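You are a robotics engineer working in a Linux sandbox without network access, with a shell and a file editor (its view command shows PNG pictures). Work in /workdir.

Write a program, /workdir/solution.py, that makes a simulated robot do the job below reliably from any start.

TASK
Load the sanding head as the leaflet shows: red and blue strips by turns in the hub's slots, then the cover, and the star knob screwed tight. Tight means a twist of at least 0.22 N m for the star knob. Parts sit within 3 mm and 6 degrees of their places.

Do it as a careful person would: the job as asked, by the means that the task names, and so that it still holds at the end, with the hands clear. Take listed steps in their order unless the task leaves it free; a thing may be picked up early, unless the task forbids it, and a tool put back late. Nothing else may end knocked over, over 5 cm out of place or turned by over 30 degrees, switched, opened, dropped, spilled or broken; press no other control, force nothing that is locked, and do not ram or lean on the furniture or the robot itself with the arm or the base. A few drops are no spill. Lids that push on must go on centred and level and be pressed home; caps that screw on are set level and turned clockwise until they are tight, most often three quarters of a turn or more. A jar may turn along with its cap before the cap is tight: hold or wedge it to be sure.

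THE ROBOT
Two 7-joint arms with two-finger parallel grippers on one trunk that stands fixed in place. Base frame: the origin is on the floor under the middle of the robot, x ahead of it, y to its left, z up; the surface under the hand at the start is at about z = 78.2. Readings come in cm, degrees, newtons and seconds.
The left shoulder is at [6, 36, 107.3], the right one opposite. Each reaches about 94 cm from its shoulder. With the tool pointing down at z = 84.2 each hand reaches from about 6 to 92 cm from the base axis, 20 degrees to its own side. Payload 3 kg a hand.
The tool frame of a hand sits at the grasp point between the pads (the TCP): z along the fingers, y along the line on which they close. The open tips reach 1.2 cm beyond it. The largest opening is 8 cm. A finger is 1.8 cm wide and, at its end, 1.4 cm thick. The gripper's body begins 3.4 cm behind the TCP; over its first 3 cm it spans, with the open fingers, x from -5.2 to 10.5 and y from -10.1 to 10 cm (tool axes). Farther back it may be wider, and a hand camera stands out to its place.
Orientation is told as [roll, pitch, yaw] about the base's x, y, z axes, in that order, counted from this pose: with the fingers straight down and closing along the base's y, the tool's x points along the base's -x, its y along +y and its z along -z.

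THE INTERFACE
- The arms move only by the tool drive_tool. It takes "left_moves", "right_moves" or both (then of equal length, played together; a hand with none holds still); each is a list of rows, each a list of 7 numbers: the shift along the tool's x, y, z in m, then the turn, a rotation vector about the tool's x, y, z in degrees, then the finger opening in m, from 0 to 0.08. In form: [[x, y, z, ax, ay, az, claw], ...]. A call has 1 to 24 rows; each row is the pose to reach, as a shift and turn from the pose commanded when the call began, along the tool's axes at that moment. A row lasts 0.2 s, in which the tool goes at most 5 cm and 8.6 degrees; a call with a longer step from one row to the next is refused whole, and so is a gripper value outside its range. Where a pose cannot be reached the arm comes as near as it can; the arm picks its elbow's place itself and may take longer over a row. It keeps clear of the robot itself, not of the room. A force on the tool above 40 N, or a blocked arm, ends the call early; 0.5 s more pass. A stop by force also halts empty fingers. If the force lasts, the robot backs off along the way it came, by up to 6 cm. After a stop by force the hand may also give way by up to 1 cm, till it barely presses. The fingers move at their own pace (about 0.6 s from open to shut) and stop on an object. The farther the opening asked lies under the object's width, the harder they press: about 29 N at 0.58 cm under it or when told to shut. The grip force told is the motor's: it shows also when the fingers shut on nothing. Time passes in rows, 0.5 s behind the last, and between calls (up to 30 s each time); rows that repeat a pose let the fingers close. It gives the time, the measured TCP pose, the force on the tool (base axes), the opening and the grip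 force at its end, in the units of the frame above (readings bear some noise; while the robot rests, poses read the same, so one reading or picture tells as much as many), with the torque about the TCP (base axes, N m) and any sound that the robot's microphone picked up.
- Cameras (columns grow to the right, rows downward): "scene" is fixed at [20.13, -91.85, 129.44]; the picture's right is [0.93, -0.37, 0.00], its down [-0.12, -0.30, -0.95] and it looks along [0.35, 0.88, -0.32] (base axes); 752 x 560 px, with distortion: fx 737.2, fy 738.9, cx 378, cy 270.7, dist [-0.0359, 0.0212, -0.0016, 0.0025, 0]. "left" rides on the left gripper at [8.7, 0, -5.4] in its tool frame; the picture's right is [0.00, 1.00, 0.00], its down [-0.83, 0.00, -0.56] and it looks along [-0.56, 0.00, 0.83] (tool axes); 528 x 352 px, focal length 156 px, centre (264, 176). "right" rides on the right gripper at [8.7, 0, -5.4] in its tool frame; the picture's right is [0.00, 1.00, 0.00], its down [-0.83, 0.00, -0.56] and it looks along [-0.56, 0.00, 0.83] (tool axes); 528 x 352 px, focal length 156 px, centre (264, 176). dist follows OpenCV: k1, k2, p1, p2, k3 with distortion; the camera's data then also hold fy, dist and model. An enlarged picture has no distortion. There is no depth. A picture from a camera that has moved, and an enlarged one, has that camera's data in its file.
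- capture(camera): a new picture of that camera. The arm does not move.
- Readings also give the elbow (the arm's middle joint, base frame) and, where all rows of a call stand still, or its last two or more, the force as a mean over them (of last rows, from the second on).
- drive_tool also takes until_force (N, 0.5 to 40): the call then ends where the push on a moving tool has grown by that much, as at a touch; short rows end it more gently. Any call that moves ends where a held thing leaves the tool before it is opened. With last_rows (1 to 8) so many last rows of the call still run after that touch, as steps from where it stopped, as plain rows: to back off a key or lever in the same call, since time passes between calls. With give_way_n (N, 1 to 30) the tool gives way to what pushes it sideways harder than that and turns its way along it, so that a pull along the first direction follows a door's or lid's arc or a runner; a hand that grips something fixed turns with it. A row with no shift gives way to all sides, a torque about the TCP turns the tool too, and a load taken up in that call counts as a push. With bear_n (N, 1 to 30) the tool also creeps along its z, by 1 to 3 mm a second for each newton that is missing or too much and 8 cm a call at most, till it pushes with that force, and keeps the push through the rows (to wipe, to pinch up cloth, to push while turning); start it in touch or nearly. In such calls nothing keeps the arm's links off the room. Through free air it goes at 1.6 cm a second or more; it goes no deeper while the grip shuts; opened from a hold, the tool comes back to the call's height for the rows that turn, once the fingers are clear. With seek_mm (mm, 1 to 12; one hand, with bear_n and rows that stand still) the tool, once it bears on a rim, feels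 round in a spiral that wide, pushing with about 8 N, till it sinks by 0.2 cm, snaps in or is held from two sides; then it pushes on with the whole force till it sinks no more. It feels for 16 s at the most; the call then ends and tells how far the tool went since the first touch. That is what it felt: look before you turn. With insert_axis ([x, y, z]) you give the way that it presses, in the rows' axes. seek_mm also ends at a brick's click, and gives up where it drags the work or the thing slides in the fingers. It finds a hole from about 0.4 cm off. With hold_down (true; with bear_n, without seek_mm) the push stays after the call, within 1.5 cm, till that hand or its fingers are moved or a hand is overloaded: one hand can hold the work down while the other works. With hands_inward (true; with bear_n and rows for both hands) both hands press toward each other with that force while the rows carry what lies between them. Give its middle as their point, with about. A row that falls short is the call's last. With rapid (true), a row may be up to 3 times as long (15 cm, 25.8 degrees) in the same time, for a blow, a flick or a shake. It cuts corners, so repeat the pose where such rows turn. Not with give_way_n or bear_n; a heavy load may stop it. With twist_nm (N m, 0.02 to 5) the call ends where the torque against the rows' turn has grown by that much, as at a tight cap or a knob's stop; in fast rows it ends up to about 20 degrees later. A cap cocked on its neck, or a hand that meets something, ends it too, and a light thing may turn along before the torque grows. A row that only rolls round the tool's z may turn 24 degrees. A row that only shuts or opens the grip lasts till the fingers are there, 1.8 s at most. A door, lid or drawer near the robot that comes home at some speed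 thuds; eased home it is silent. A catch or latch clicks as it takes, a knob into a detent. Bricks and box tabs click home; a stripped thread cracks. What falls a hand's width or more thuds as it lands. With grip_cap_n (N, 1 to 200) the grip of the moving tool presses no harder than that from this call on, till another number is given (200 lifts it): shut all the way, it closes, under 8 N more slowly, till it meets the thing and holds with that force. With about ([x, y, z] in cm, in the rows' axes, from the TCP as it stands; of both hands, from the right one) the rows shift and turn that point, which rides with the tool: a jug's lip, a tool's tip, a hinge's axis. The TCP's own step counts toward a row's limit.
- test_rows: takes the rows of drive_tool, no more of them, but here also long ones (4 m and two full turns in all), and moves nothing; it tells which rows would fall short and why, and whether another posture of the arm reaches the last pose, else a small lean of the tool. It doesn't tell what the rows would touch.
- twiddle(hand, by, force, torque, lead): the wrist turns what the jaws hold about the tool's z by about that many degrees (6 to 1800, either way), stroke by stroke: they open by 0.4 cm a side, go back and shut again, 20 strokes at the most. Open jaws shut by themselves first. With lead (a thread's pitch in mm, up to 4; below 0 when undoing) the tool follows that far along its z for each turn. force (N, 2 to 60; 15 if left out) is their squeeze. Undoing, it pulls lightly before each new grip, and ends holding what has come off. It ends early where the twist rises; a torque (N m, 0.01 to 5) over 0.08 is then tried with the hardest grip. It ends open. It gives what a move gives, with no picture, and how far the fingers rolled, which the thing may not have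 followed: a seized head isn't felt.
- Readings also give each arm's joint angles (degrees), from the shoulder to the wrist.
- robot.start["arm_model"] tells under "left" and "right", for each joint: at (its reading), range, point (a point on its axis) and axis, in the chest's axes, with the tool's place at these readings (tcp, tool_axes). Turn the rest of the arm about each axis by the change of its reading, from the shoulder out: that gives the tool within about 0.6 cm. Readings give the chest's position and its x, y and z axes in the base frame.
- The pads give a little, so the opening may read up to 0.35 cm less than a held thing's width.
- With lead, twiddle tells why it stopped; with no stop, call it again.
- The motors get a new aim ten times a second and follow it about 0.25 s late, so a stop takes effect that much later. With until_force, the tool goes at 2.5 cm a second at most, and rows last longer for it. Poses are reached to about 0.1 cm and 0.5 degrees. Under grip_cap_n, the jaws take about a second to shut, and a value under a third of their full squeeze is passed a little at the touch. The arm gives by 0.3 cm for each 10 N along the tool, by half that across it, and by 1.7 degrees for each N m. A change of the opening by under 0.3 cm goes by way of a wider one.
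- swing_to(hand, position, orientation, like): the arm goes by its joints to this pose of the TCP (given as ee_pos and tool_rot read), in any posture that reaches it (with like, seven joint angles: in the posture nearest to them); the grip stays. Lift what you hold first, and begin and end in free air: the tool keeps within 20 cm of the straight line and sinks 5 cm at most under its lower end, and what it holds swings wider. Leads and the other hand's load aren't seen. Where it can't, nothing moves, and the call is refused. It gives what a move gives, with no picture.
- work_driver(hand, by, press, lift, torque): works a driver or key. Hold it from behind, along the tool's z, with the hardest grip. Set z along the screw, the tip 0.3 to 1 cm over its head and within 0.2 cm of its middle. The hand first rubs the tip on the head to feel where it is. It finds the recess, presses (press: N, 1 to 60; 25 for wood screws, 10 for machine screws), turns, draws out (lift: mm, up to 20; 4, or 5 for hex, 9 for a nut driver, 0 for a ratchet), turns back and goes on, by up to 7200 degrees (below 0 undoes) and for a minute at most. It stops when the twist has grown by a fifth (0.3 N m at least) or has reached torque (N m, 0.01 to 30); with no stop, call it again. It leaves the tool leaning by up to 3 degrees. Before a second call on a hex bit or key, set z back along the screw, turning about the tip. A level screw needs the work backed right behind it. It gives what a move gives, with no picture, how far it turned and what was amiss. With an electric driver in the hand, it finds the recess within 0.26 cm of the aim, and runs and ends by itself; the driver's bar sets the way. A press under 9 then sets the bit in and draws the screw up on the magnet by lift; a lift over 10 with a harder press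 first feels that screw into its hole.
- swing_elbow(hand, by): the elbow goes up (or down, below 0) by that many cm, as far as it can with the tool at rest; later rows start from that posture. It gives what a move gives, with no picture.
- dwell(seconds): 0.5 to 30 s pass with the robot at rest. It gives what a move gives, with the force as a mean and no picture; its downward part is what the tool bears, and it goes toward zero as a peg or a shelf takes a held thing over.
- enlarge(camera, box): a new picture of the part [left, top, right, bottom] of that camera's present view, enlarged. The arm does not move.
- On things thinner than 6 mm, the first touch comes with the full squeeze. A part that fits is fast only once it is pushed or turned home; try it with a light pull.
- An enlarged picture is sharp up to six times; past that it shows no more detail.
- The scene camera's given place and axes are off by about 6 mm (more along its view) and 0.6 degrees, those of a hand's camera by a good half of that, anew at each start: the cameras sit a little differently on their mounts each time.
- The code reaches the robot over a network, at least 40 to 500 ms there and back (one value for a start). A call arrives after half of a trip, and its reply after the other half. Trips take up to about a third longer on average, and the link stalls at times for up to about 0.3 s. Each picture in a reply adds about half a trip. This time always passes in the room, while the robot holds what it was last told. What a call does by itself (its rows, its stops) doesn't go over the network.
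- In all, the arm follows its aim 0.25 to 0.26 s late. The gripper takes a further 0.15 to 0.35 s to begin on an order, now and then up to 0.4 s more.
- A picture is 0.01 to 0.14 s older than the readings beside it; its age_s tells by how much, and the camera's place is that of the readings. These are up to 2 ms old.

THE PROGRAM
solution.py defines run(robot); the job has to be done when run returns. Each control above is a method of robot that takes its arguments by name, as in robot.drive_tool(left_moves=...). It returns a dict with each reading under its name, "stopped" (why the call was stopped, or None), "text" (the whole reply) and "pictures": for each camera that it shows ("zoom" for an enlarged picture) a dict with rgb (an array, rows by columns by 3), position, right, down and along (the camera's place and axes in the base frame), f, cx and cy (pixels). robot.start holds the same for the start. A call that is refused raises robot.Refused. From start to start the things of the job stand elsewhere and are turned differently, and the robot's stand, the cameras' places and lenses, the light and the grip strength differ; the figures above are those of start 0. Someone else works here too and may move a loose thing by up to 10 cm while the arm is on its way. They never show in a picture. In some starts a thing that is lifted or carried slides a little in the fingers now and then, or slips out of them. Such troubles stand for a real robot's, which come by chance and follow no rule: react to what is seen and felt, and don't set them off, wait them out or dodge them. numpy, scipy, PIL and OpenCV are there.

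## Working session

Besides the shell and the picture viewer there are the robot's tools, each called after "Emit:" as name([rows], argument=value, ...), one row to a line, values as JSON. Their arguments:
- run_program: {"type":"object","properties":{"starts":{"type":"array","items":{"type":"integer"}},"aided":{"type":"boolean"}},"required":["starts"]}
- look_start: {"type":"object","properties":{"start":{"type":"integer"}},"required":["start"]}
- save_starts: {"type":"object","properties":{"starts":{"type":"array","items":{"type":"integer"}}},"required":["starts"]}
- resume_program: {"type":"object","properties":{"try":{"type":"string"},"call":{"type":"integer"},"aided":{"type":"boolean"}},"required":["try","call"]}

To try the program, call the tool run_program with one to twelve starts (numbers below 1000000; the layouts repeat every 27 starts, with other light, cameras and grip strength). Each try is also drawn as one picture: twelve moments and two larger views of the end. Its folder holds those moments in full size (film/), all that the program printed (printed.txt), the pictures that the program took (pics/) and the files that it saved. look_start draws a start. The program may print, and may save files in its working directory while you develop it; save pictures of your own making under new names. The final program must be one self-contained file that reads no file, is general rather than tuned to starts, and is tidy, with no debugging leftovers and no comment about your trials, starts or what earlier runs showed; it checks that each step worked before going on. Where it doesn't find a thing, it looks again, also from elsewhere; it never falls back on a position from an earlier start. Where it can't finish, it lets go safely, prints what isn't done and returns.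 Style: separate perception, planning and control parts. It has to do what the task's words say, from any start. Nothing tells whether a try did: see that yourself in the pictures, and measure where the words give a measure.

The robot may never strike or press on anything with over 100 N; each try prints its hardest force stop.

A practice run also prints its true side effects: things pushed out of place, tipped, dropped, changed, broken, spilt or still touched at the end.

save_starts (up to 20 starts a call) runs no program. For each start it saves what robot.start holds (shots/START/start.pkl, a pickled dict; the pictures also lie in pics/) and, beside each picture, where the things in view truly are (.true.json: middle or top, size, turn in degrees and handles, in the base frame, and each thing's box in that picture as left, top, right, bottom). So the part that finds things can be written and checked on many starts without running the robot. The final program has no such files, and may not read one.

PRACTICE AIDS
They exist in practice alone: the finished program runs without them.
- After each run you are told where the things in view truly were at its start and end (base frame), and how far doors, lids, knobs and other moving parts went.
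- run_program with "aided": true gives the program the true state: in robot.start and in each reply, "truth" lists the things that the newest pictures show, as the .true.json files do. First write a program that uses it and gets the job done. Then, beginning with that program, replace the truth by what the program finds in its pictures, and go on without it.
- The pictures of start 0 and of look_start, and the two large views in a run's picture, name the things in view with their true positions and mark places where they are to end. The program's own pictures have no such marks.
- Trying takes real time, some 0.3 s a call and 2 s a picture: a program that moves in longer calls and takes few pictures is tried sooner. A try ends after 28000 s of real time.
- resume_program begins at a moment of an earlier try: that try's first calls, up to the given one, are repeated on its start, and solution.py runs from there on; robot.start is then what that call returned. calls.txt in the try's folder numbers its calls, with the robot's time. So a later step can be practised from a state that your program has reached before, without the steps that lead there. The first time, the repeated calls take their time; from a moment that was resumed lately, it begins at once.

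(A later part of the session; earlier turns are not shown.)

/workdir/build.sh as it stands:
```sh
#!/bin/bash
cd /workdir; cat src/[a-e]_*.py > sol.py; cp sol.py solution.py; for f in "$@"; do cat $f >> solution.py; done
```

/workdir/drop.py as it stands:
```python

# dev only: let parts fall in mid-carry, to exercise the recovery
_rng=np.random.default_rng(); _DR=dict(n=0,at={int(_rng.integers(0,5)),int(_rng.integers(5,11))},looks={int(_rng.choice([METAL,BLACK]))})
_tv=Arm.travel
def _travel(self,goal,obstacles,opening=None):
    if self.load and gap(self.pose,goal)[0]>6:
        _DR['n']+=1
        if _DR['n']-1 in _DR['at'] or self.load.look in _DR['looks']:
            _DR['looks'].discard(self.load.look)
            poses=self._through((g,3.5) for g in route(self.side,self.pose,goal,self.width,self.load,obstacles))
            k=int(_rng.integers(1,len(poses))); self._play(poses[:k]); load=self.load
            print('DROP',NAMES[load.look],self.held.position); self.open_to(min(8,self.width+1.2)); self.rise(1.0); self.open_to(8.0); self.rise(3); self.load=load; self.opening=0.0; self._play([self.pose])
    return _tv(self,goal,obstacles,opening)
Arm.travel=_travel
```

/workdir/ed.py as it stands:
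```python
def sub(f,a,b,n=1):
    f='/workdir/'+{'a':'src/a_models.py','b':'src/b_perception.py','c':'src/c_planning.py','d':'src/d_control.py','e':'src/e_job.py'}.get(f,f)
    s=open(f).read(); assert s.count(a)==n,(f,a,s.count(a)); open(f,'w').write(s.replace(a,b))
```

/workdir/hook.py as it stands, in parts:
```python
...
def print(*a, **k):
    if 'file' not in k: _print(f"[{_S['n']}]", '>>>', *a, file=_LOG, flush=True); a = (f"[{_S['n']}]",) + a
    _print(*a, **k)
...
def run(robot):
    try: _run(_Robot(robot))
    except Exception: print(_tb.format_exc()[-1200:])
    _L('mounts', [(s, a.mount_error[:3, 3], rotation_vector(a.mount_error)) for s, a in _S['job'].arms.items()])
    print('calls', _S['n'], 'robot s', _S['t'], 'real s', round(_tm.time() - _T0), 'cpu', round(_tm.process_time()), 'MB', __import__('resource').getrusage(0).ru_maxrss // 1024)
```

Emit:
run_program(starts=[60,76,77,78,79,80,82,84], aided=true)

```text
start 60: the program ran to its end; ended at 7 s after 2 calls; force stops 0; side effects: none; picture: runs/028_start60/film.png
truly, at the start (base frame, cm): red sanding strip middle [62.4, 14.8, 81.6], turned -91.0 degrees; blue sanding strip middle [67.0, 14.7, 81.6], turned -91.0 degrees; red sanding strip middle [76.2, 14.5, 81.6], turned -91.0 degrees; blue sanding strip middle [71.6, 14.6, 81.6], turned -91.0 degrees; red sanding strip middle [64.9, -15.5, 81.6], turned -90.0 degrees; blue sanding strip middle [80.8, 14.5, 81.6], turned -91.0 degrees; red sanding strip middle [69.5, -15.5, 81.6], turned -90.0 degrees; blue sanding strip middle [60.3, -15.5, 81.6], turned -90.0 degrees; red sanding strip middle [74.1, -15.5, 81.6], turned -90.0 degrees; blue sanding strip middle [78.7, -15.5, 81.6], turned -90.0 degrees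; hub cover middle [67.4, 24.8, 79.9], turned 44.0 degrees; star knob middle [55.4, -35.8, 79.5], turned -155.0 degrees; rough wooden holder middle [63.5, 42.0, 81.4], turned -160.0 degrees; parts board middle [71.7, 19.1, 79.3], turned -91.0 degrees; parts board middle [69.5, -20.0, 79.3], turned -90.0 degrees; rough wooden holder middle [72.0, 44.0, 81.4], turned -162.0 degrees
truly, at the end (base frame, cm): red sanding strip middle [62.4, 14.8, 81.6], turned -91.0 degrees; blue sanding strip middle [67.0, 14.7, 81.6], turned -91.0 degrees; red sanding strip middle [76.2, 14.5, 81.6], turned -91.0 degrees; blue sanding strip middle [71.6, 14.6, 81.6], turned -91.0 degrees; red sanding strip middle [64.9, -15.5, 81.6], turned -90.0 degrees; blue sanding strip middle [80.8, 14.5, 81.6], turned -91.0 degrees; red sanding strip middle [69.5, -15.5, 81.6], turned -90.0 degrees; blue sanding strip middle [60.3, -15.5, 81.6], turned -90.0 degrees; red sanding strip middle [74.1, -15.5, 81.6], turned -90.0 degrees; blue sanding strip middle [78.7, -15.5, 81.6], turned -90.0 degrees; hub cover middle [67.4, 24.8, 79.9], turned 44.0 degrees; star knob middle [55.4, -35.8, 79.5], turned -155.0 degrees; rough wooden holder middle [63.5, 42.0, 81.4], turned -160.0 degrees; speed dial middle [68.9, -46.8, 80.7], turned to 90.0 degrees (shut 0.0, open 180.0); rough wooden holder middle [70.0, 59.0, 81.4], turned -110.0 degrees; rough wooden holder middle [72.0, 44.0, 81.4], turned -162.0 degrees
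truly, parts that move: speed dial turns from 0 (shut) to 180 (open) degrees: 90 at the start, 90 to 90 on the way, 90 at the end
[2] Not done: red strip in slot 1, blue strip in slot 2, red strip in slot 3, blue strip in slot 4, red strip in slot 5, blue strip in slot 6, red strip in slot 7, blue strip in slot 8, red strip in slot 9, blue strip in slot 10, cover, star knob.
[2] Traceback (most recent call last):
  File "solution.py", line 2125, in run
    try: _run(_Robot(robot))
         ~~~~^^^^^^^^^^^^^^^
  File "solution.py", line 2041, in run
    job.work()
    ~~~~~~~~^^
  File "solution.py", line 2019, in work
    self.find_hub()
    ~~~~~~~~~~~~~^^
  File "solution.py", line 1689, in find_hub
    views = [View(self.robot.start["pictures"][side]) for side in SIDES]
                  ^^^^^^^^^^
AttributeError: 'Job' object has no attribute 'robot'

[2] calls 2 robot s 7.1 real s 5 cpu 1 MB 113

start 76: the program ran to its end; ended at 8 s after 2 calls; force stops 0; side effects: none; picture: runs/028_start76/film.png
truly, at the start (base frame, cm): red sanding strip middle [58.9, 10.5, 81.6], turned -85.0 degrees; blue sanding strip middle [63.5, 10.9, 81.6], turned -85.0 degrees; red sanding strip middle [72.7, 11.6, 81.6], turned -85.0 degrees; blue sanding strip middle [68.1, 11.2, 81.6], turned -85.0 degrees; red sanding strip middle [63.2, -19.8, 81.6], turned -87.0 degrees; blue sanding strip middle [77.3, 12.0, 81.6], turned -85.0 degrees; red sanding strip middle [67.8, -19.6, 81.6], turned -87.0 degrees; blue sanding strip middle [58.6, -20.1, 81.6], turned -87.0 degrees; red sanding strip middle [72.4, -19.4, 81.6], turned -87.0 degrees; blue sanding strip middle [77.0, -19.2, 81.6], turned -87.0 degrees; hub cover middle [63.8, 20.7, 79.9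], turned 108.0 degrees; star knob middle [63.7, -39.6, 79.5], turned -97.0 degrees; parts board middle [67.7, 15.7, 79.3], turned -85.0 degrees; rough wooden holder middle [63.5, 37.0, 81.4], turned -160.0 degrees; rough wooden holder middle [72.0, 39.0, 81.4], turned -162.0 degrees; parts board middle [68.0, -24.1, 79.3], turned -87.0 degrees
truly, at the end (base frame, cm): red sanding strip middle [58.9, 10.5, 81.6], turned -85.0 degrees; blue sanding strip middle [63.5, 10.9, 81.6], turned -85.0 degrees; red sanding strip middle [72.7, 11.6, 81.6], turned -85.0 degrees; blue sanding strip middle [68.1, 11.2, 81.6], turned -85.0 degrees; red sanding strip middle [63.2, -19.8, 81.6], turned -87.0 degrees; blue sanding strip middle [77.3, 12.0, 81.6], turned -85.0 degrees; red sanding strip middle [67.8, -19.6, 81.6], turned -87.0 degrees; blue sanding strip middle [58.6, -20.1, 81.6], turned -87.0 degrees; red sanding strip middle [72.4, -19.4, 81.6], turned -87.0 degrees; blue sanding strip middle [77.0, -19.2, 81.6], turned -87.0 degrees; hub cover middle [63.8, 20.7, 79.9], turned 108.0 degrees; star knob middle [63.7, -39.6, 79.5], turned -97.0 degrees; rough wooden holder middle [63.5, 37.0, 81.4], turned -160.0 degrees; speed dial middle [68.9, -51.8, 80.7], turned to 90.0 degrees (shut 0.0, open 180.0); rough wooden holder middle [70.0, 54.0, 81.4], turned -110.0 degrees; hand brush middle [67.0, 73.0, 82.1], turned -82.0 degrees
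truly, parts that move: speed dial turns from 0 (shut) to 180 (open) degrees: 90 at the start, 90 to 90 on the way, 90 at the end
[2] Not done: red strip in slot 1, blue strip in slot 2, red strip in slot 3, blue strip in slot 4, red strip in slot 5, blue strip in slot 6, red strip in slot 7, blue strip in slot 8, red strip in slot 9, blue strip in slot 10, cover, star knob.
[2] Traceback (most recent call last):
  File "solution.py", line 2125, in run
    try: _run(_Robot(robot))
         ~~~~^^^^^^^^^^^^^^^
  File "solution.py", line 2041, in run
    job.work()
    ~~~~~~~~^^
  File "solution.py", line 2019, in work
    self.find_hub()
    ~~~~~~~~~~~~~^^
  File "solution.py", line 1689, in find_hub
    views = [View(self.robot.start["pictures"][side]) for side in SIDES]
                  ^^^^^^^^^^
AttributeError: 'Job' object has no attribute 'robot'

[2] calls 2 robot s 7.6 real s 5 cpu 1 MB 113

start 77: the program ran to its end; ended at 8 s after 2 calls; force stops 0; side effects: none; picture: runs/028_start77/film.png
truly, at the start (base frame, cm): red sanding strip middle [64.4, 6.5, 81.6], turned -85.0 degrees; blue sanding strip middle [68.9, 6.9, 81.6], turned -85.0 degrees; red sanding strip middle [78.1, 7.7, 81.6], turned -85.0 degrees; blue sanding strip middle [73.5, 7.3, 81.6], turned -85.0 degrees; red sanding strip middle [69.9, -25.5, 81.6], turned -90.0 degrees; blue sanding strip middle [82.7, 8.1, 81.6], turned -85.0 degrees; red sanding strip middle [74.5, -25.5, 81.6], turned -90.0 degrees; blue sanding strip middle [65.3, -25.5, 81.6], turned -90.0 degrees; red sanding strip middle [79.1, -25.5, 81.6], turned -90.0 degrees; blue sanding strip middle [83.7, -25.5, 81.6], turned -90.0 degrees; hub cover middle [73.3, 18.1, 79.9],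 turned -37.0 degrees; star knob middle [69.3, -44.4, 79.5], turned 168.0 degrees; rough wooden holder middle [68.5, 32.0, 81.4], turned -160.0 degrees; parts board middle [73.1, 11.8, 79.3], turned -85.0 degrees; rough wooden holder middle [77.0, 34.0, 81.4], turned -162.0 degrees; rough wooden holder middle [85.5, 36.5, 81.4], turned -157.0 degrees
truly, at the end (base frame, cm): red sanding strip middle [64.4, 6.5, 81.6], turned -85.0 degrees; blue sanding strip middle [68.9, 6.9, 81.6], turned -85.0 degrees; red sanding strip middle [78.1, 7.7, 81.6], turned -85.0 degrees; blue sanding strip middle [73.5, 7.3, 81.6], turned -85.0 degrees; red sanding strip middle [69.9, -25.5, 81.6], turned -90.0 degrees; blue sanding strip middle [82.7, 8.1, 81.6], turned -85.0 degrees; red sanding strip middle [74.5, -25.5, 81.6], turned -90.0 degrees; blue sanding strip middle [65.3, -25.5, 81.6], turned -90.0 degrees; red sanding strip middle [79.1, -25.5, 81.6], turned -90.0 degrees; blue sanding strip middle [83.7, -25.5, 81.6], turned -90.0 degrees; hub cover middle [73.3, 18.1, 79.9], turned -37.0 degrees; star knob middle [69.3, -44.4, 79.5], turned 168.0 degrees; rough wooden holder middle [68.5, 32.0, 81.4], turned -160.0 degrees; hand brush middle [72.0, 68.0, 82.1], turned -82.0 degrees; rough wooden holder middle [75.0, 49.0, 81.4], turned -110.0 degrees; speed dial middle [73.9, -56.8, 80.7], turned to 90.0 degrees (shut 0.0, open 180.0)
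truly, parts that move: speed dial turns from 0 (shut) to 180 (open) degrees: 90 at the start, 90 to 90 on the way, 90 at the end
[2] Not done: red strip in slot 1, blue strip in slot 2, red strip in slot 3, blue strip in slot 4, red strip in slot 5, blue strip in slot 6, red strip in slot 7, blue strip in slot 8, red strip in slot 9, blue strip in slot 10, cover, star knob.
[2] Traceback (most recent call last):
  File "solution.py", line 2125, in run
    try: _run(_Robot(robot))
         ~~~~^^^^^^^^^^^^^^^
  File "solution.py", line 2041, in run
    job.work()
    ~~~~~~~~^^
  File "solution.py", line 2019, in work
    self.find_hub()
    ~~~~~~~~~~~~~^^
  File "solution.py", line 1689, in find_hub
    views = [View(self.robot.start["pictures"][side]) for side in SIDES]
                  ^^^^^^^^^^
AttributeError: 'Job' object has no attribute 'robot'

[2] calls 2 robot s 8.0 real s 6 cpu 1 MB 113

start 78: the program ran to its end; ended at 8 s after 2 calls; force stops 0; side effects: none; picture: runs/028_start78/film.png
truly, at the start (base frame, cm): red sanding strip middle [67.1, 15.2, 81.6], turned -88.0 degrees; blue sanding strip middle [71.7, 15.4, 81.6], turned -88.0 degrees; red sanding strip middle [80.9, 15.8, 81.6], turned -88.0 degrees; blue sanding strip middle [76.3, 15.6, 81.6], turned -88.0 degrees; red sanding strip middle [68.6, -16.5, 81.6], turned -104.0 degrees; blue sanding strip middle [85.5, 16.0, 81.6], turned -88.0 degrees; red sanding strip middle [73.1, -17.6, 81.6], turned -104.0 degrees; blue sanding strip middle [64.1, -15.4, 81.6], turned -104.0 degrees; red sanding strip middle [77.6, -18.7, 81.6], turned -104.0 degrees; blue sanding strip middle [82.0, -19.7, 81.6], turned -104.0 degrees; hub cover middle [76.1, 29.7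, 79.9], turned -88.0 degrees; star knob middle [65.2, -29.3, 80.4], turned 145.0 degrees; parts board middle [76.1, 20.1, 79.3], turned -88.0 degrees; rough wooden holder middle [68.5, 42.0, 81.4], turned -160.0 degrees; rough wooden holder middle [77.0, 44.0, 81.4], turned -162.0 degrees; parts board middle [72.0, -21.9, 79.3], turned -104.0 degrees
truly, at the end (base frame, cm): red sanding strip middle [67.1, 15.2, 81.6], turned -88.0 degrees; blue sanding strip middle [71.7, 15.4, 81.6], turned -88.0 degrees; red sanding strip middle [80.9, 15.8, 81.6], turned -88.0 degrees; blue sanding strip middle [76.3, 15.6, 81.6], turned -88.0 degrees; red sanding strip middle [68.6, -16.5, 81.6], turned -104.0 degrees; blue sanding strip middle [85.5, 16.0, 81.6], turned -88.0 degrees; red sanding strip middle [73.1, -17.6, 81.6], turned -104.0 degrees; blue sanding strip middle [64.1, -15.4, 81.6], turned -104.0 degrees; red sanding strip middle [77.6, -18.7, 81.6], turned -104.0 degrees; blue sanding strip middle [82.0, -19.7, 81.6], turned -104.0 degrees; hub cover middle [76.1, 29.7, 79.9], turned -88.0 degrees; star knob middle [65.2, -29.3, 80.4], turned 145.0 degrees; rough wooden holder middle [68.5, 42.0, 81.4], turned -160.0 degrees; speed dial middle [73.9, -46.8, 80.7], turned to 90.0 degrees (shut 0.0, open 180.0); rough wooden holder middle [75.0, 59.0, 81.4], turned -110.0 degrees; rough wooden holder middle [77.0, 44.0, 81.4], turned -162.0 degrees
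truly, parts that move: speed dial turns from 0 (shut) to 180 (open) degrees: 90 at the start, 90 to 90 on the way, 90 at the end
[2] Not done: red strip in slot 1, blue strip in slot 2, red strip in slot 3, blue strip in slot 4, red strip in slot 5, blue strip in slot 6, red strip in slot 7, blue strip in slot 8, red strip in slot 9, blue strip in slot 10, cover, star knob.
[2] Traceback (most recent call last):
  File "solution.py", line 2125, in run
    try: _run(_Robot(robot))
         ~~~~^^^^^^^^^^^^^^^
  File "solution.py", line 2041, in run
    job.work()
    ~~~~~~~~^^
  File "solution.py", line 2019, in work
    self.find_hub()
    ~~~~~~~~~~~~~^^
  File "solution.py", line 1689, in find_hub
    views = [View(self.robot.start["pictures"][side]) for side in SIDES]
                  ^^^^^^^^^^
AttributeError: 'Job' object has no attribute 'robot'

[2] calls 2 robot s 7.7 real s 6 cpu 1 MB 112

start 79: the program ran to its end; ended at 7 s after 2 calls; force stops 0; side effects: none; picture: runs/028_start79/film.png
truly, at the start (base frame, cm): red sanding strip middle [57.7, 15.1, 81.6], turned -91.0 degrees; blue sanding strip middle [62.3, 15.0, 81.6], turned -91.0 degrees; red sanding strip middle [71.5, 14.8, 81.6], turned -91.0 degrees; blue sanding strip middle [66.9, 14.9, 81.6], turned -91.0 degrees; red sanding strip middle [63.1, -15.0, 81.6], turned -88.0 degrees; blue sanding strip middle [76.1, 14.7, 81.6], turned -91.0 degrees; red sanding strip middle [67.7, -14.8, 81.6], turned -88.0 degrees; blue sanding strip middle [58.5, -15.2, 81.6], turned -88.0 degrees; red sanding strip middle [72.2, -14.7, 81.6], turned -88.0 degrees; blue sanding strip middle [76.8, -14.5, 81.6], turned -88.0 degrees; hub cover middle [69.3, 26.5, 79.9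], turned 81.0 degrees; star knob middle [65.2, -28.8, 80.4], turned 110.0 degrees; grinder switch middle [79.8, -44.6, 85.0], slid to -0.0 (shut 0.0, open 1.2); parts board middle [67.8, -19.3, 79.3], turned -88.0 degrees; rough wooden holder middle [63.5, 42.0, 81.4], turned -160.0 degrees; angle grinder middle [76.4, -43.8, 81.6], turned -4.0 degrees
truly, at the end (base frame, cm): red sanding strip middle [57.7, 15.1, 81.6], turned -91.0 degrees; blue sanding strip middle [62.3, 15.0, 81.6], turned -91.0 degrees; red sanding strip middle [71.5, 14.8, 81.6], turned -91.0 degrees; blue sanding strip middle [66.9, 14.9, 81.6], turned -91.0 degrees; red sanding strip middle [63.1, -15.0, 81.6], turned -88.0 degrees; blue sanding strip middle [76.1, 14.7, 81.6], turned -91.0 degrees; red sanding strip middle [67.7, -14.8, 81.6], turned -88.0 degrees; blue sanding strip middle [58.5, -15.2, 81.6], turned -88.0 degrees; red sanding strip middle [72.2, -14.7, 81.6], turned -88.0 degrees; blue sanding strip middle [76.8, -14.5, 81.6], turned -88.0 degrees; hub cover middle [69.3, 26.5, 79.9], turned 81.0 degrees; star knob middle [65.2, -28.8, 80.4], turned 110.0 degrees; rough wooden holder middle [63.5, 42.0, 81.4], turned -160.0 degrees; speed dial middle [68.9, -46.8, 80.7], turned to 90.0 degrees (shut 0.0, open 180.0); rough wooden holder middle [70.0, 59.0, 81.4], turned -110.0 degrees; rough wooden holder middle [72.0, 44.0, 81.4], turned -162.0 degrees
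truly, parts that move: grinder switch slides from 0 (shut) to 12 (open) mm: -0 at the start, -0 to -0 on the way, -0 at the end; speed dial turns from 0 (shut) to 180 (open) degrees: 90 at the start, 90 to 90 on the way, 90 at the end
[2] Not done: red strip in slot 1, blue strip in slot 2, red strip in slot 3, blue strip in slot 4, red strip in slot 5, blue strip in slot 6, red strip in slot 7, blue strip in slot 8, red strip in slot 9, blue strip in slot 10, cover, star knob.
[2] Traceback (most recent call last):
  File "solution.py", line 2125, in run
    try: _run(_Robot(robot))
         ~~~~^^^^^^^^^^^^^^^
  File "solution.py", line 2041, in run
    job.work()
    ~~~~~~~~^^
  File "solution.py", line 2019, in work
    self.find_hub()
    ~~~~~~~~~~~~~^^
  File "solution.py", line 1689, in find_hub
    views = [View(self.robot.start["pictures"][side]) for side in SIDES]
                  ^^^^^^^^^^
AttributeError: 'Job' object has no attribute 'robot'

[2] calls 2 robot s 6.8 real s 5 cpu 1 MB 113

start 80: the program ran to its end; ended at 8 s after 2 calls; force stops 0; side effects: none; picture: runs/028_start80/film.png
truly, at the start (base frame, cm): red sanding strip middle [58.8, 16.8, 81.6], turned -94.0 degrees; blue sanding strip middle [63.4, 16.5, 81.6], turned -94.0 degrees; red sanding strip middle [72.6, 15.9, 81.6], turned -94.0 degrees; blue sanding strip middle [68.0, 16.2, 81.6], turned -94.0 degrees; red sanding strip middle [64.9, -15.5, 81.6], turned -90.0 degrees; blue sanding strip middle [77.2, 15.6, 81.6], turned -94.0 degrees; red sanding strip middle [69.5, -15.5, 81.6], turned -90.0 degrees; blue sanding strip middle [60.3, -15.5, 81.6], turned -90.0 degrees; red sanding strip middle [74.1, -15.5, 81.6], turned -90.0 degrees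; blue sanding strip middle [78.7, -15.5, 81.6], turned -90.0 degrees; hub cover middle [63.8, 27.1, 79.9], turned -54.0 degrees; star knob middle [52.6, -31.3, 79.5], turned -32.0 degrees; parts board middle [68.3, 20.7, 79.3], turned -94.0 degrees; rough wooden holder middle [63.5, 42.0, 81.4], turned -160.0 degrees; slotted hub middle [67.5, 0.0, 83.8], turned -90.0 degrees; parts board middle [69.5, -20.0, 79.3], turned -90.0 degrees
truly, at the end (base frame, cm): red sanding strip middle [58.8, 16.8, 81.6], turned -94.0 degrees; blue sanding strip middle [63.4, 16.5, 81.6], turned -94.0 degrees; red sanding strip middle [72.6, 15.9, 81.6], turned -94.0 degrees; blue sanding strip middle [68.0, 16.2, 81.6], turned -94.0 degrees; red sanding strip middle [64.9, -15.5, 81.6], turned -90.0 degrees; blue sanding strip middle [77.2, 15.6, 81.6], turned -94.0 degrees; red sanding strip middle [69.5, -15.5, 81.6], turned -90.0 degrees; blue sanding strip middle [60.3, -15.5, 81.6], turned -90.0 degrees; red sanding strip middle [74.1, -15.5, 81.6], turned -90.0 degrees; blue sanding strip middle [78.7, -15.5, 81.6], turned -90.0 degrees; hub cover middle [63.8, 27.1, 79.9], turned -54.0 degrees; star knob middle [52.6, -31.3, 79.5], turned -32.0 degrees; rough wooden holder middle [63.5, 42.0, 81.4], turned -160.0 degrees; speed dial middle [68.9, -46.8, 80.7], turned to 90.0 degrees (shut 0.0, open 180.0); rough wooden holder middle [70.0, 59.0, 81.4], turned -110.0 degrees; rough wooden holder middle [72.0, 44.0, 81.4], turned -162.0 degrees
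truly, parts that move: speed dial turns from 0 (shut) to 180 (open) degrees: 90 at the start, 90 to 90 on the way, 90 at the end
[2] Not done: red strip in slot 1, blue strip in slot 2, red strip in slot 3, blue strip in slot 4, red strip in slot 5, blue strip in slot 6, red strip in slot 7, blue strip in slot 8, red strip in slot 9, blue strip in slot 10, cover, star knob.
[2] Traceback (most recent call last):
  File "solution.py", line 2125, in run
    try: _run(_Robot(robot))
         ~~~~^^^^^^^^^^^^^^^
  File "solution.py", line 2041, in run
    job.work()
    ~~~~~~~~^^
  File "solution.py", line 2019, in work
    self.find_hub()
    ~~~~~~~~~~~~~^^
  File "solution.py", line 1689, in find_hub
    views = [View(self.robot.start["pictures"][side]) for side in SIDES]
                  ^^^^^^^^^^
AttributeError: 'Job' object has no attribute 'robot'

[2] calls 2 robot s 8.0 real s 6 cpu 1 MB 113

start 82: the program ran to its end; ended at 7 s after 2 calls; force stops 0; side effects: none; picture: runs/028_start82/film.png
truly, at the start (base frame, cm): red sanding strip middle [69.2, 6.5, 81.6], turned -91.0 degrees; blue sanding strip middle [73.8, 6.5, 81.6], turned -91.0 degrees; red sanding strip middle [83.0, 6.3, 81.6], turned -91.0 degrees; blue sanding strip middle [78.4, 6.4, 81.6], turned -91.0 degrees; red sanding strip middle [71.4, -26.2, 81.6], turned -85.0 degrees; blue sanding strip middle [87.6, 6.3, 81.6], turned -91.0 degrees; red sanding strip middle [76.0, -25.8, 81.6], turned -85.0 degrees; blue sanding strip middle [66.8, -26.6, 81.6], turned -85.0 degrees; red sanding strip middle [80.6, -25.4, 81.6], turned -85.0 degrees; blue sanding strip middle [85.2, -25.1, 81.6], turned -85.0 degrees; hub cover middle [72.8, 15.8, 79.9],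 turned 29.0 degrees; star knob middle [72.3, -34.0, 80.4], turned -51.0 degrees; rough wooden holder middle [73.5, 32.0, 81.4], turned -160.0 degrees; parts board middle [78.5, 10.9, 79.3], turned -91.0 degrees; slotted hub middle [77.5, -10.0, 83.8], turned -90.0 degrees; rough wooden holder middle [82.0, 34.0, 81.4], turned -162.0 degrees
truly, at the end (base frame, cm): red sanding strip middle [69.2, 6.5, 81.6], turned -91.0 degrees; blue sanding strip middle [73.8, 6.5, 81.6], turned -91.0 degrees; red sanding strip middle [83.0, 6.3, 81.6], turned -91.0 degrees; blue sanding strip middle [78.4, 6.4, 81.6], turned -91.0 degrees; red sanding strip middle [71.4, -26.2, 81.6], turned -85.0 degrees; blue sanding strip middle [87.6, 6.3, 81.6], turned -91.0 degrees; red sanding strip middle [76.0, -25.8, 81.6], turned -85.0 degrees; blue sanding strip middle [66.8, -26.6, 81.6], turned -85.0 degrees; red sanding strip middle [80.6, -25.4, 81.6], turned -85.0 degrees; blue sanding strip middle [85.2, -25.1, 81.6], turned -85.0 degrees; hub cover middle [72.8, 15.8, 79.9], turned 29.0 degrees; star knob middle [72.3, -34.0, 80.4], turned -51.0 degrees; rough wooden holder middle [73.5, 32.0, 81.4], turned -160.0 degrees; hand brush middle [77.0, 68.0, 82.1], turned -82.0 degrees; rough wooden holder middle [80.0, 49.0, 81.4], turned -110.0 degrees
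[2] Not done: red strip in slot 1, blue strip in slot 2, red strip in slot 3, blue strip in slot 4, red strip in slot 5, blue strip in slot 6, red strip in slot 7, blue strip in slot 8, red strip in slot 9, blue strip in slot 10, cover, star knob.
[2] Traceback (most recent call last):
  File "solution.py", line 2125, in run
    try: _run(_Robot(robot))
         ~~~~^^^^^^^^^^^^^^^
  File "solution.py", line 2041, in run
    job.work()
    ~~~~~~~~^^
  File "solution.py", line 2019, in work
    self.find_hub()
    ~~~~~~~~~~~~~^^
  File "solution.py", line 1689, in find_hub
    views = [View(self.robot.start["pictures"][side]) for side in SIDES]
                  ^^^^^^^^^^
AttributeError: 'Job' object has no attribute 'robot'

[2] calls 2 robot s 7.4 real s 6 cpu 1 MB 113

start 84: the program ran to its end; ended at 7 s after 2 calls; force stops 0; side effects: none; picture: runs/028_start84/film.png
truly, at the start (base frame, cm): red sanding strip middle [68.9, 15.4, 81.6], turned -84.0 degrees; blue sanding strip middle [73.5, 15.9, 81.6], turned -84.0 degrees; red sanding strip middle [82.6, 16.8, 81.6], turned -84.0 degrees; blue sanding strip middle [78.1, 16.4, 81.6], turned -84.0 degrees; red sanding strip middle [74.3, -15.5, 81.6], turned -95.0 degrees; blue sanding strip middle [87.2, 17.3, 81.6], turned -84.0 degrees; red sanding strip middle [78.9, -15.9, 81.6], turned -95.0 degrees; blue sanding strip middle [69.7, -15.1, 81.6], turned -95.0 degrees; red sanding strip middle [83.5, -16.4, 81.6], turned -95.0 degrees; blue sanding strip middle [88.1, -16.8, 81.6], turned -95.0 degrees; hub cover middle [73.0, 25.4, 79.9], turned 174.0 degrees; star knob middle [71.5, -28.8, 80.4], turned 53.0 degrees; parts board middle [78.5, -20.4, 79.3], turned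 -95.0 degrees; rough wooden holder middle [73.5, 42.0, 81.4], turned -160.0 degrees; slotted hub middle [77.5, 0.0, 83.8], turned -90.0 degrees; parts board middle [77.6, 20.8, 79.3], turned -84.0 degrees
truly, at the end (base frame, cm): red sanding strip middle [68.9, 15.4, 81.6], turned -84.0 degrees; blue sanding strip middle [73.5, 15.9, 81.6], turned -84.0 degrees; red sanding strip middle [82.6, 16.8, 81.6], turned -84.0 degrees; blue sanding strip middle [78.1, 16.4, 81.6], turned -84.0 degrees; red sanding strip middle [74.3, -15.5, 81.6], turned -95.0 degrees; blue sanding strip middle [87.2, 17.3, 81.6], turned -84.0 degrees; red sanding strip middle [78.9, -15.9, 81.6], turned -95.0 degrees; blue sanding strip middle [69.7, -15.1, 81.6], turned -95.0 degrees; red sanding strip middle [83.5, -16.4, 81.6], turned -95.0 degrees; blue sanding strip middle [88.1, -16.8, 81.6], turned -95.0 degrees; hub cover middle [73.0, 25.4, 79.9], turned 174.0 degrees; star knob middle [71.5, -28.8, 80.4], turned 53.0 degrees; rough wooden holder middle [73.5, 42.0, 81.4], turned -160.0 degrees
truly, parts that move: grinder switch slides from 0 (shut) to 12 (open) mm: -0 at the start, -0 to -0 on the way, -0 at the end
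[2] Not done: red strip in slot 1, blue strip in slot 2, red strip in slot 3, blue strip in slot 4, red strip in slot 5, blue strip in slot 6, red strip in slot 7, blue strip in slot 8, red strip in slot 9, blue strip in slot 10, cover, star knob.
[2] Traceback (most recent call last):
  File "solution.py", line 2125, in run
    try: _run(_Robot(robot))
         ~~~~^^^^^^^^^^^^^^^
  File "solution.py", line 2041, in run
    job.work()
    ~~~~~~~~^^
  File "solution.py", line 2019, in work
    self.find_hub()
    ~~~~~~~~~~~~~^^
  File "solution.py", line 1689, in find_hub
    views = [View(self.robot.start["pictures"][side]) for side in SIDES]
                  ^^^^^^^^^^
AttributeError: 'Job' object has no attribute 'robot'

[2] calls 2 robot s 7.1 real s 5 cpu 1 MB 113
```

```bash
cd /workdir && cat > lint.py <<'E'
import ast,builtins,collections,re,sys
src=open('sol.py').read(); tree=ast.parse(src); N=list(ast.walk(tree))
stored={n.id for n in N if isinstance(n,ast.Name) and not isinstance(n.ctx,ast.Load)}|{n.name for n in N if isinstance(n,(ast.FunctionDef,ast.ClassDef,ast.ExceptHandler))}|{n.arg for n in N if isinstance(n,ast.arg)}|{n.asname or n.name for n in N if isinstance(n,ast.alias)}
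import symtable
top=symtable.symtable(src,'sol.py','exec'); G={s.get_name() for s in top.get_symbols() if s.is_assigned() or s.is_imported() or s.is_namespace()}
def walk(t):
    for s in t.get_symbols():
        if s.is_global() and s.is_referenced() and s.get_name() not in G and not hasattr(builtins,s.get_name()): print('undefined',s.get_name(),'in',t.get_name())
    for c in t.get_children(): walk(c)
walk(top)
attrs={}
for c in N:
    if isinstance(c,ast.ClassDef):
        own=[n for n in ast.walk(c) if isinstance(n,ast.Attribute) and getattr(n.value,'id',0)=='self']
        attrs[c.name]={n.attr for n in own if isinstance(n.ctx,ast.Store)}|{n.name for n in c.body if isinstance(n,ast.FunctionDef)}|{m.id for n in c.body if isinstance(n,ast.Assign) for m in ast.walk(n) if isinstance(m,ast.Name)}
        for n in own:
            if n.attr not in attrs[c.name]: print('no attribute',c.name,n.attr,n.lineno)
for n in N:
    if isinstance(n,ast.Attribute):
        v=getattr(n.value,'id',None) or getattr(n.value,'attr',None); c={'arm':'Arm','bench':'Bench','view':'View','thing':'Thing','obstacles':'Obstacles','job':'Job'}.get(v)
        if c and n.attr not in attrs[c]: print('no attribute',c,n.attr,n.lineno)
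words=collections.Counter(re.findall(r'\w+',src))
print(*[f'unused:{w}' for w in stored|set().union(*attrs.values()) if w and words[w]==1 and w!='run'],*[f'long:{k+1}' for k,l in enumerate(src.splitlines()) if len(l)>120])
E
echo 'python lint.py' >> build.sh; ./build.sh; python - <<'E'
from ed import sub
sub('e','''        self.arms = {side''','''        self.robot = robot
        self.arms = {side''')
sub('c','''for pose in (start, goal))      # a repeated pose keeps a corner sharp''','''for pose in (start, goal))      # repeats keep the corners sharp''')
sub('b','''            step = np.linalg.solve(rows.T * weights @ rows + np.diag(prior), rows.T @ (weights * misses) - prior * change)
''','''            pull = rows.T @ (weights * misses) - prior * change
            step = np.linalg.solve(rows.T * weights @ rows + np.diag(prior), pull)
''')
E
sed -i 's/format_exc()\[-1200:\]/format_exc()[-500:]/' hook.py; echo ---; ./build.sh hook.py drop.py
```

```text
no attribute Job robot 1689
long:471 long:950
---
```

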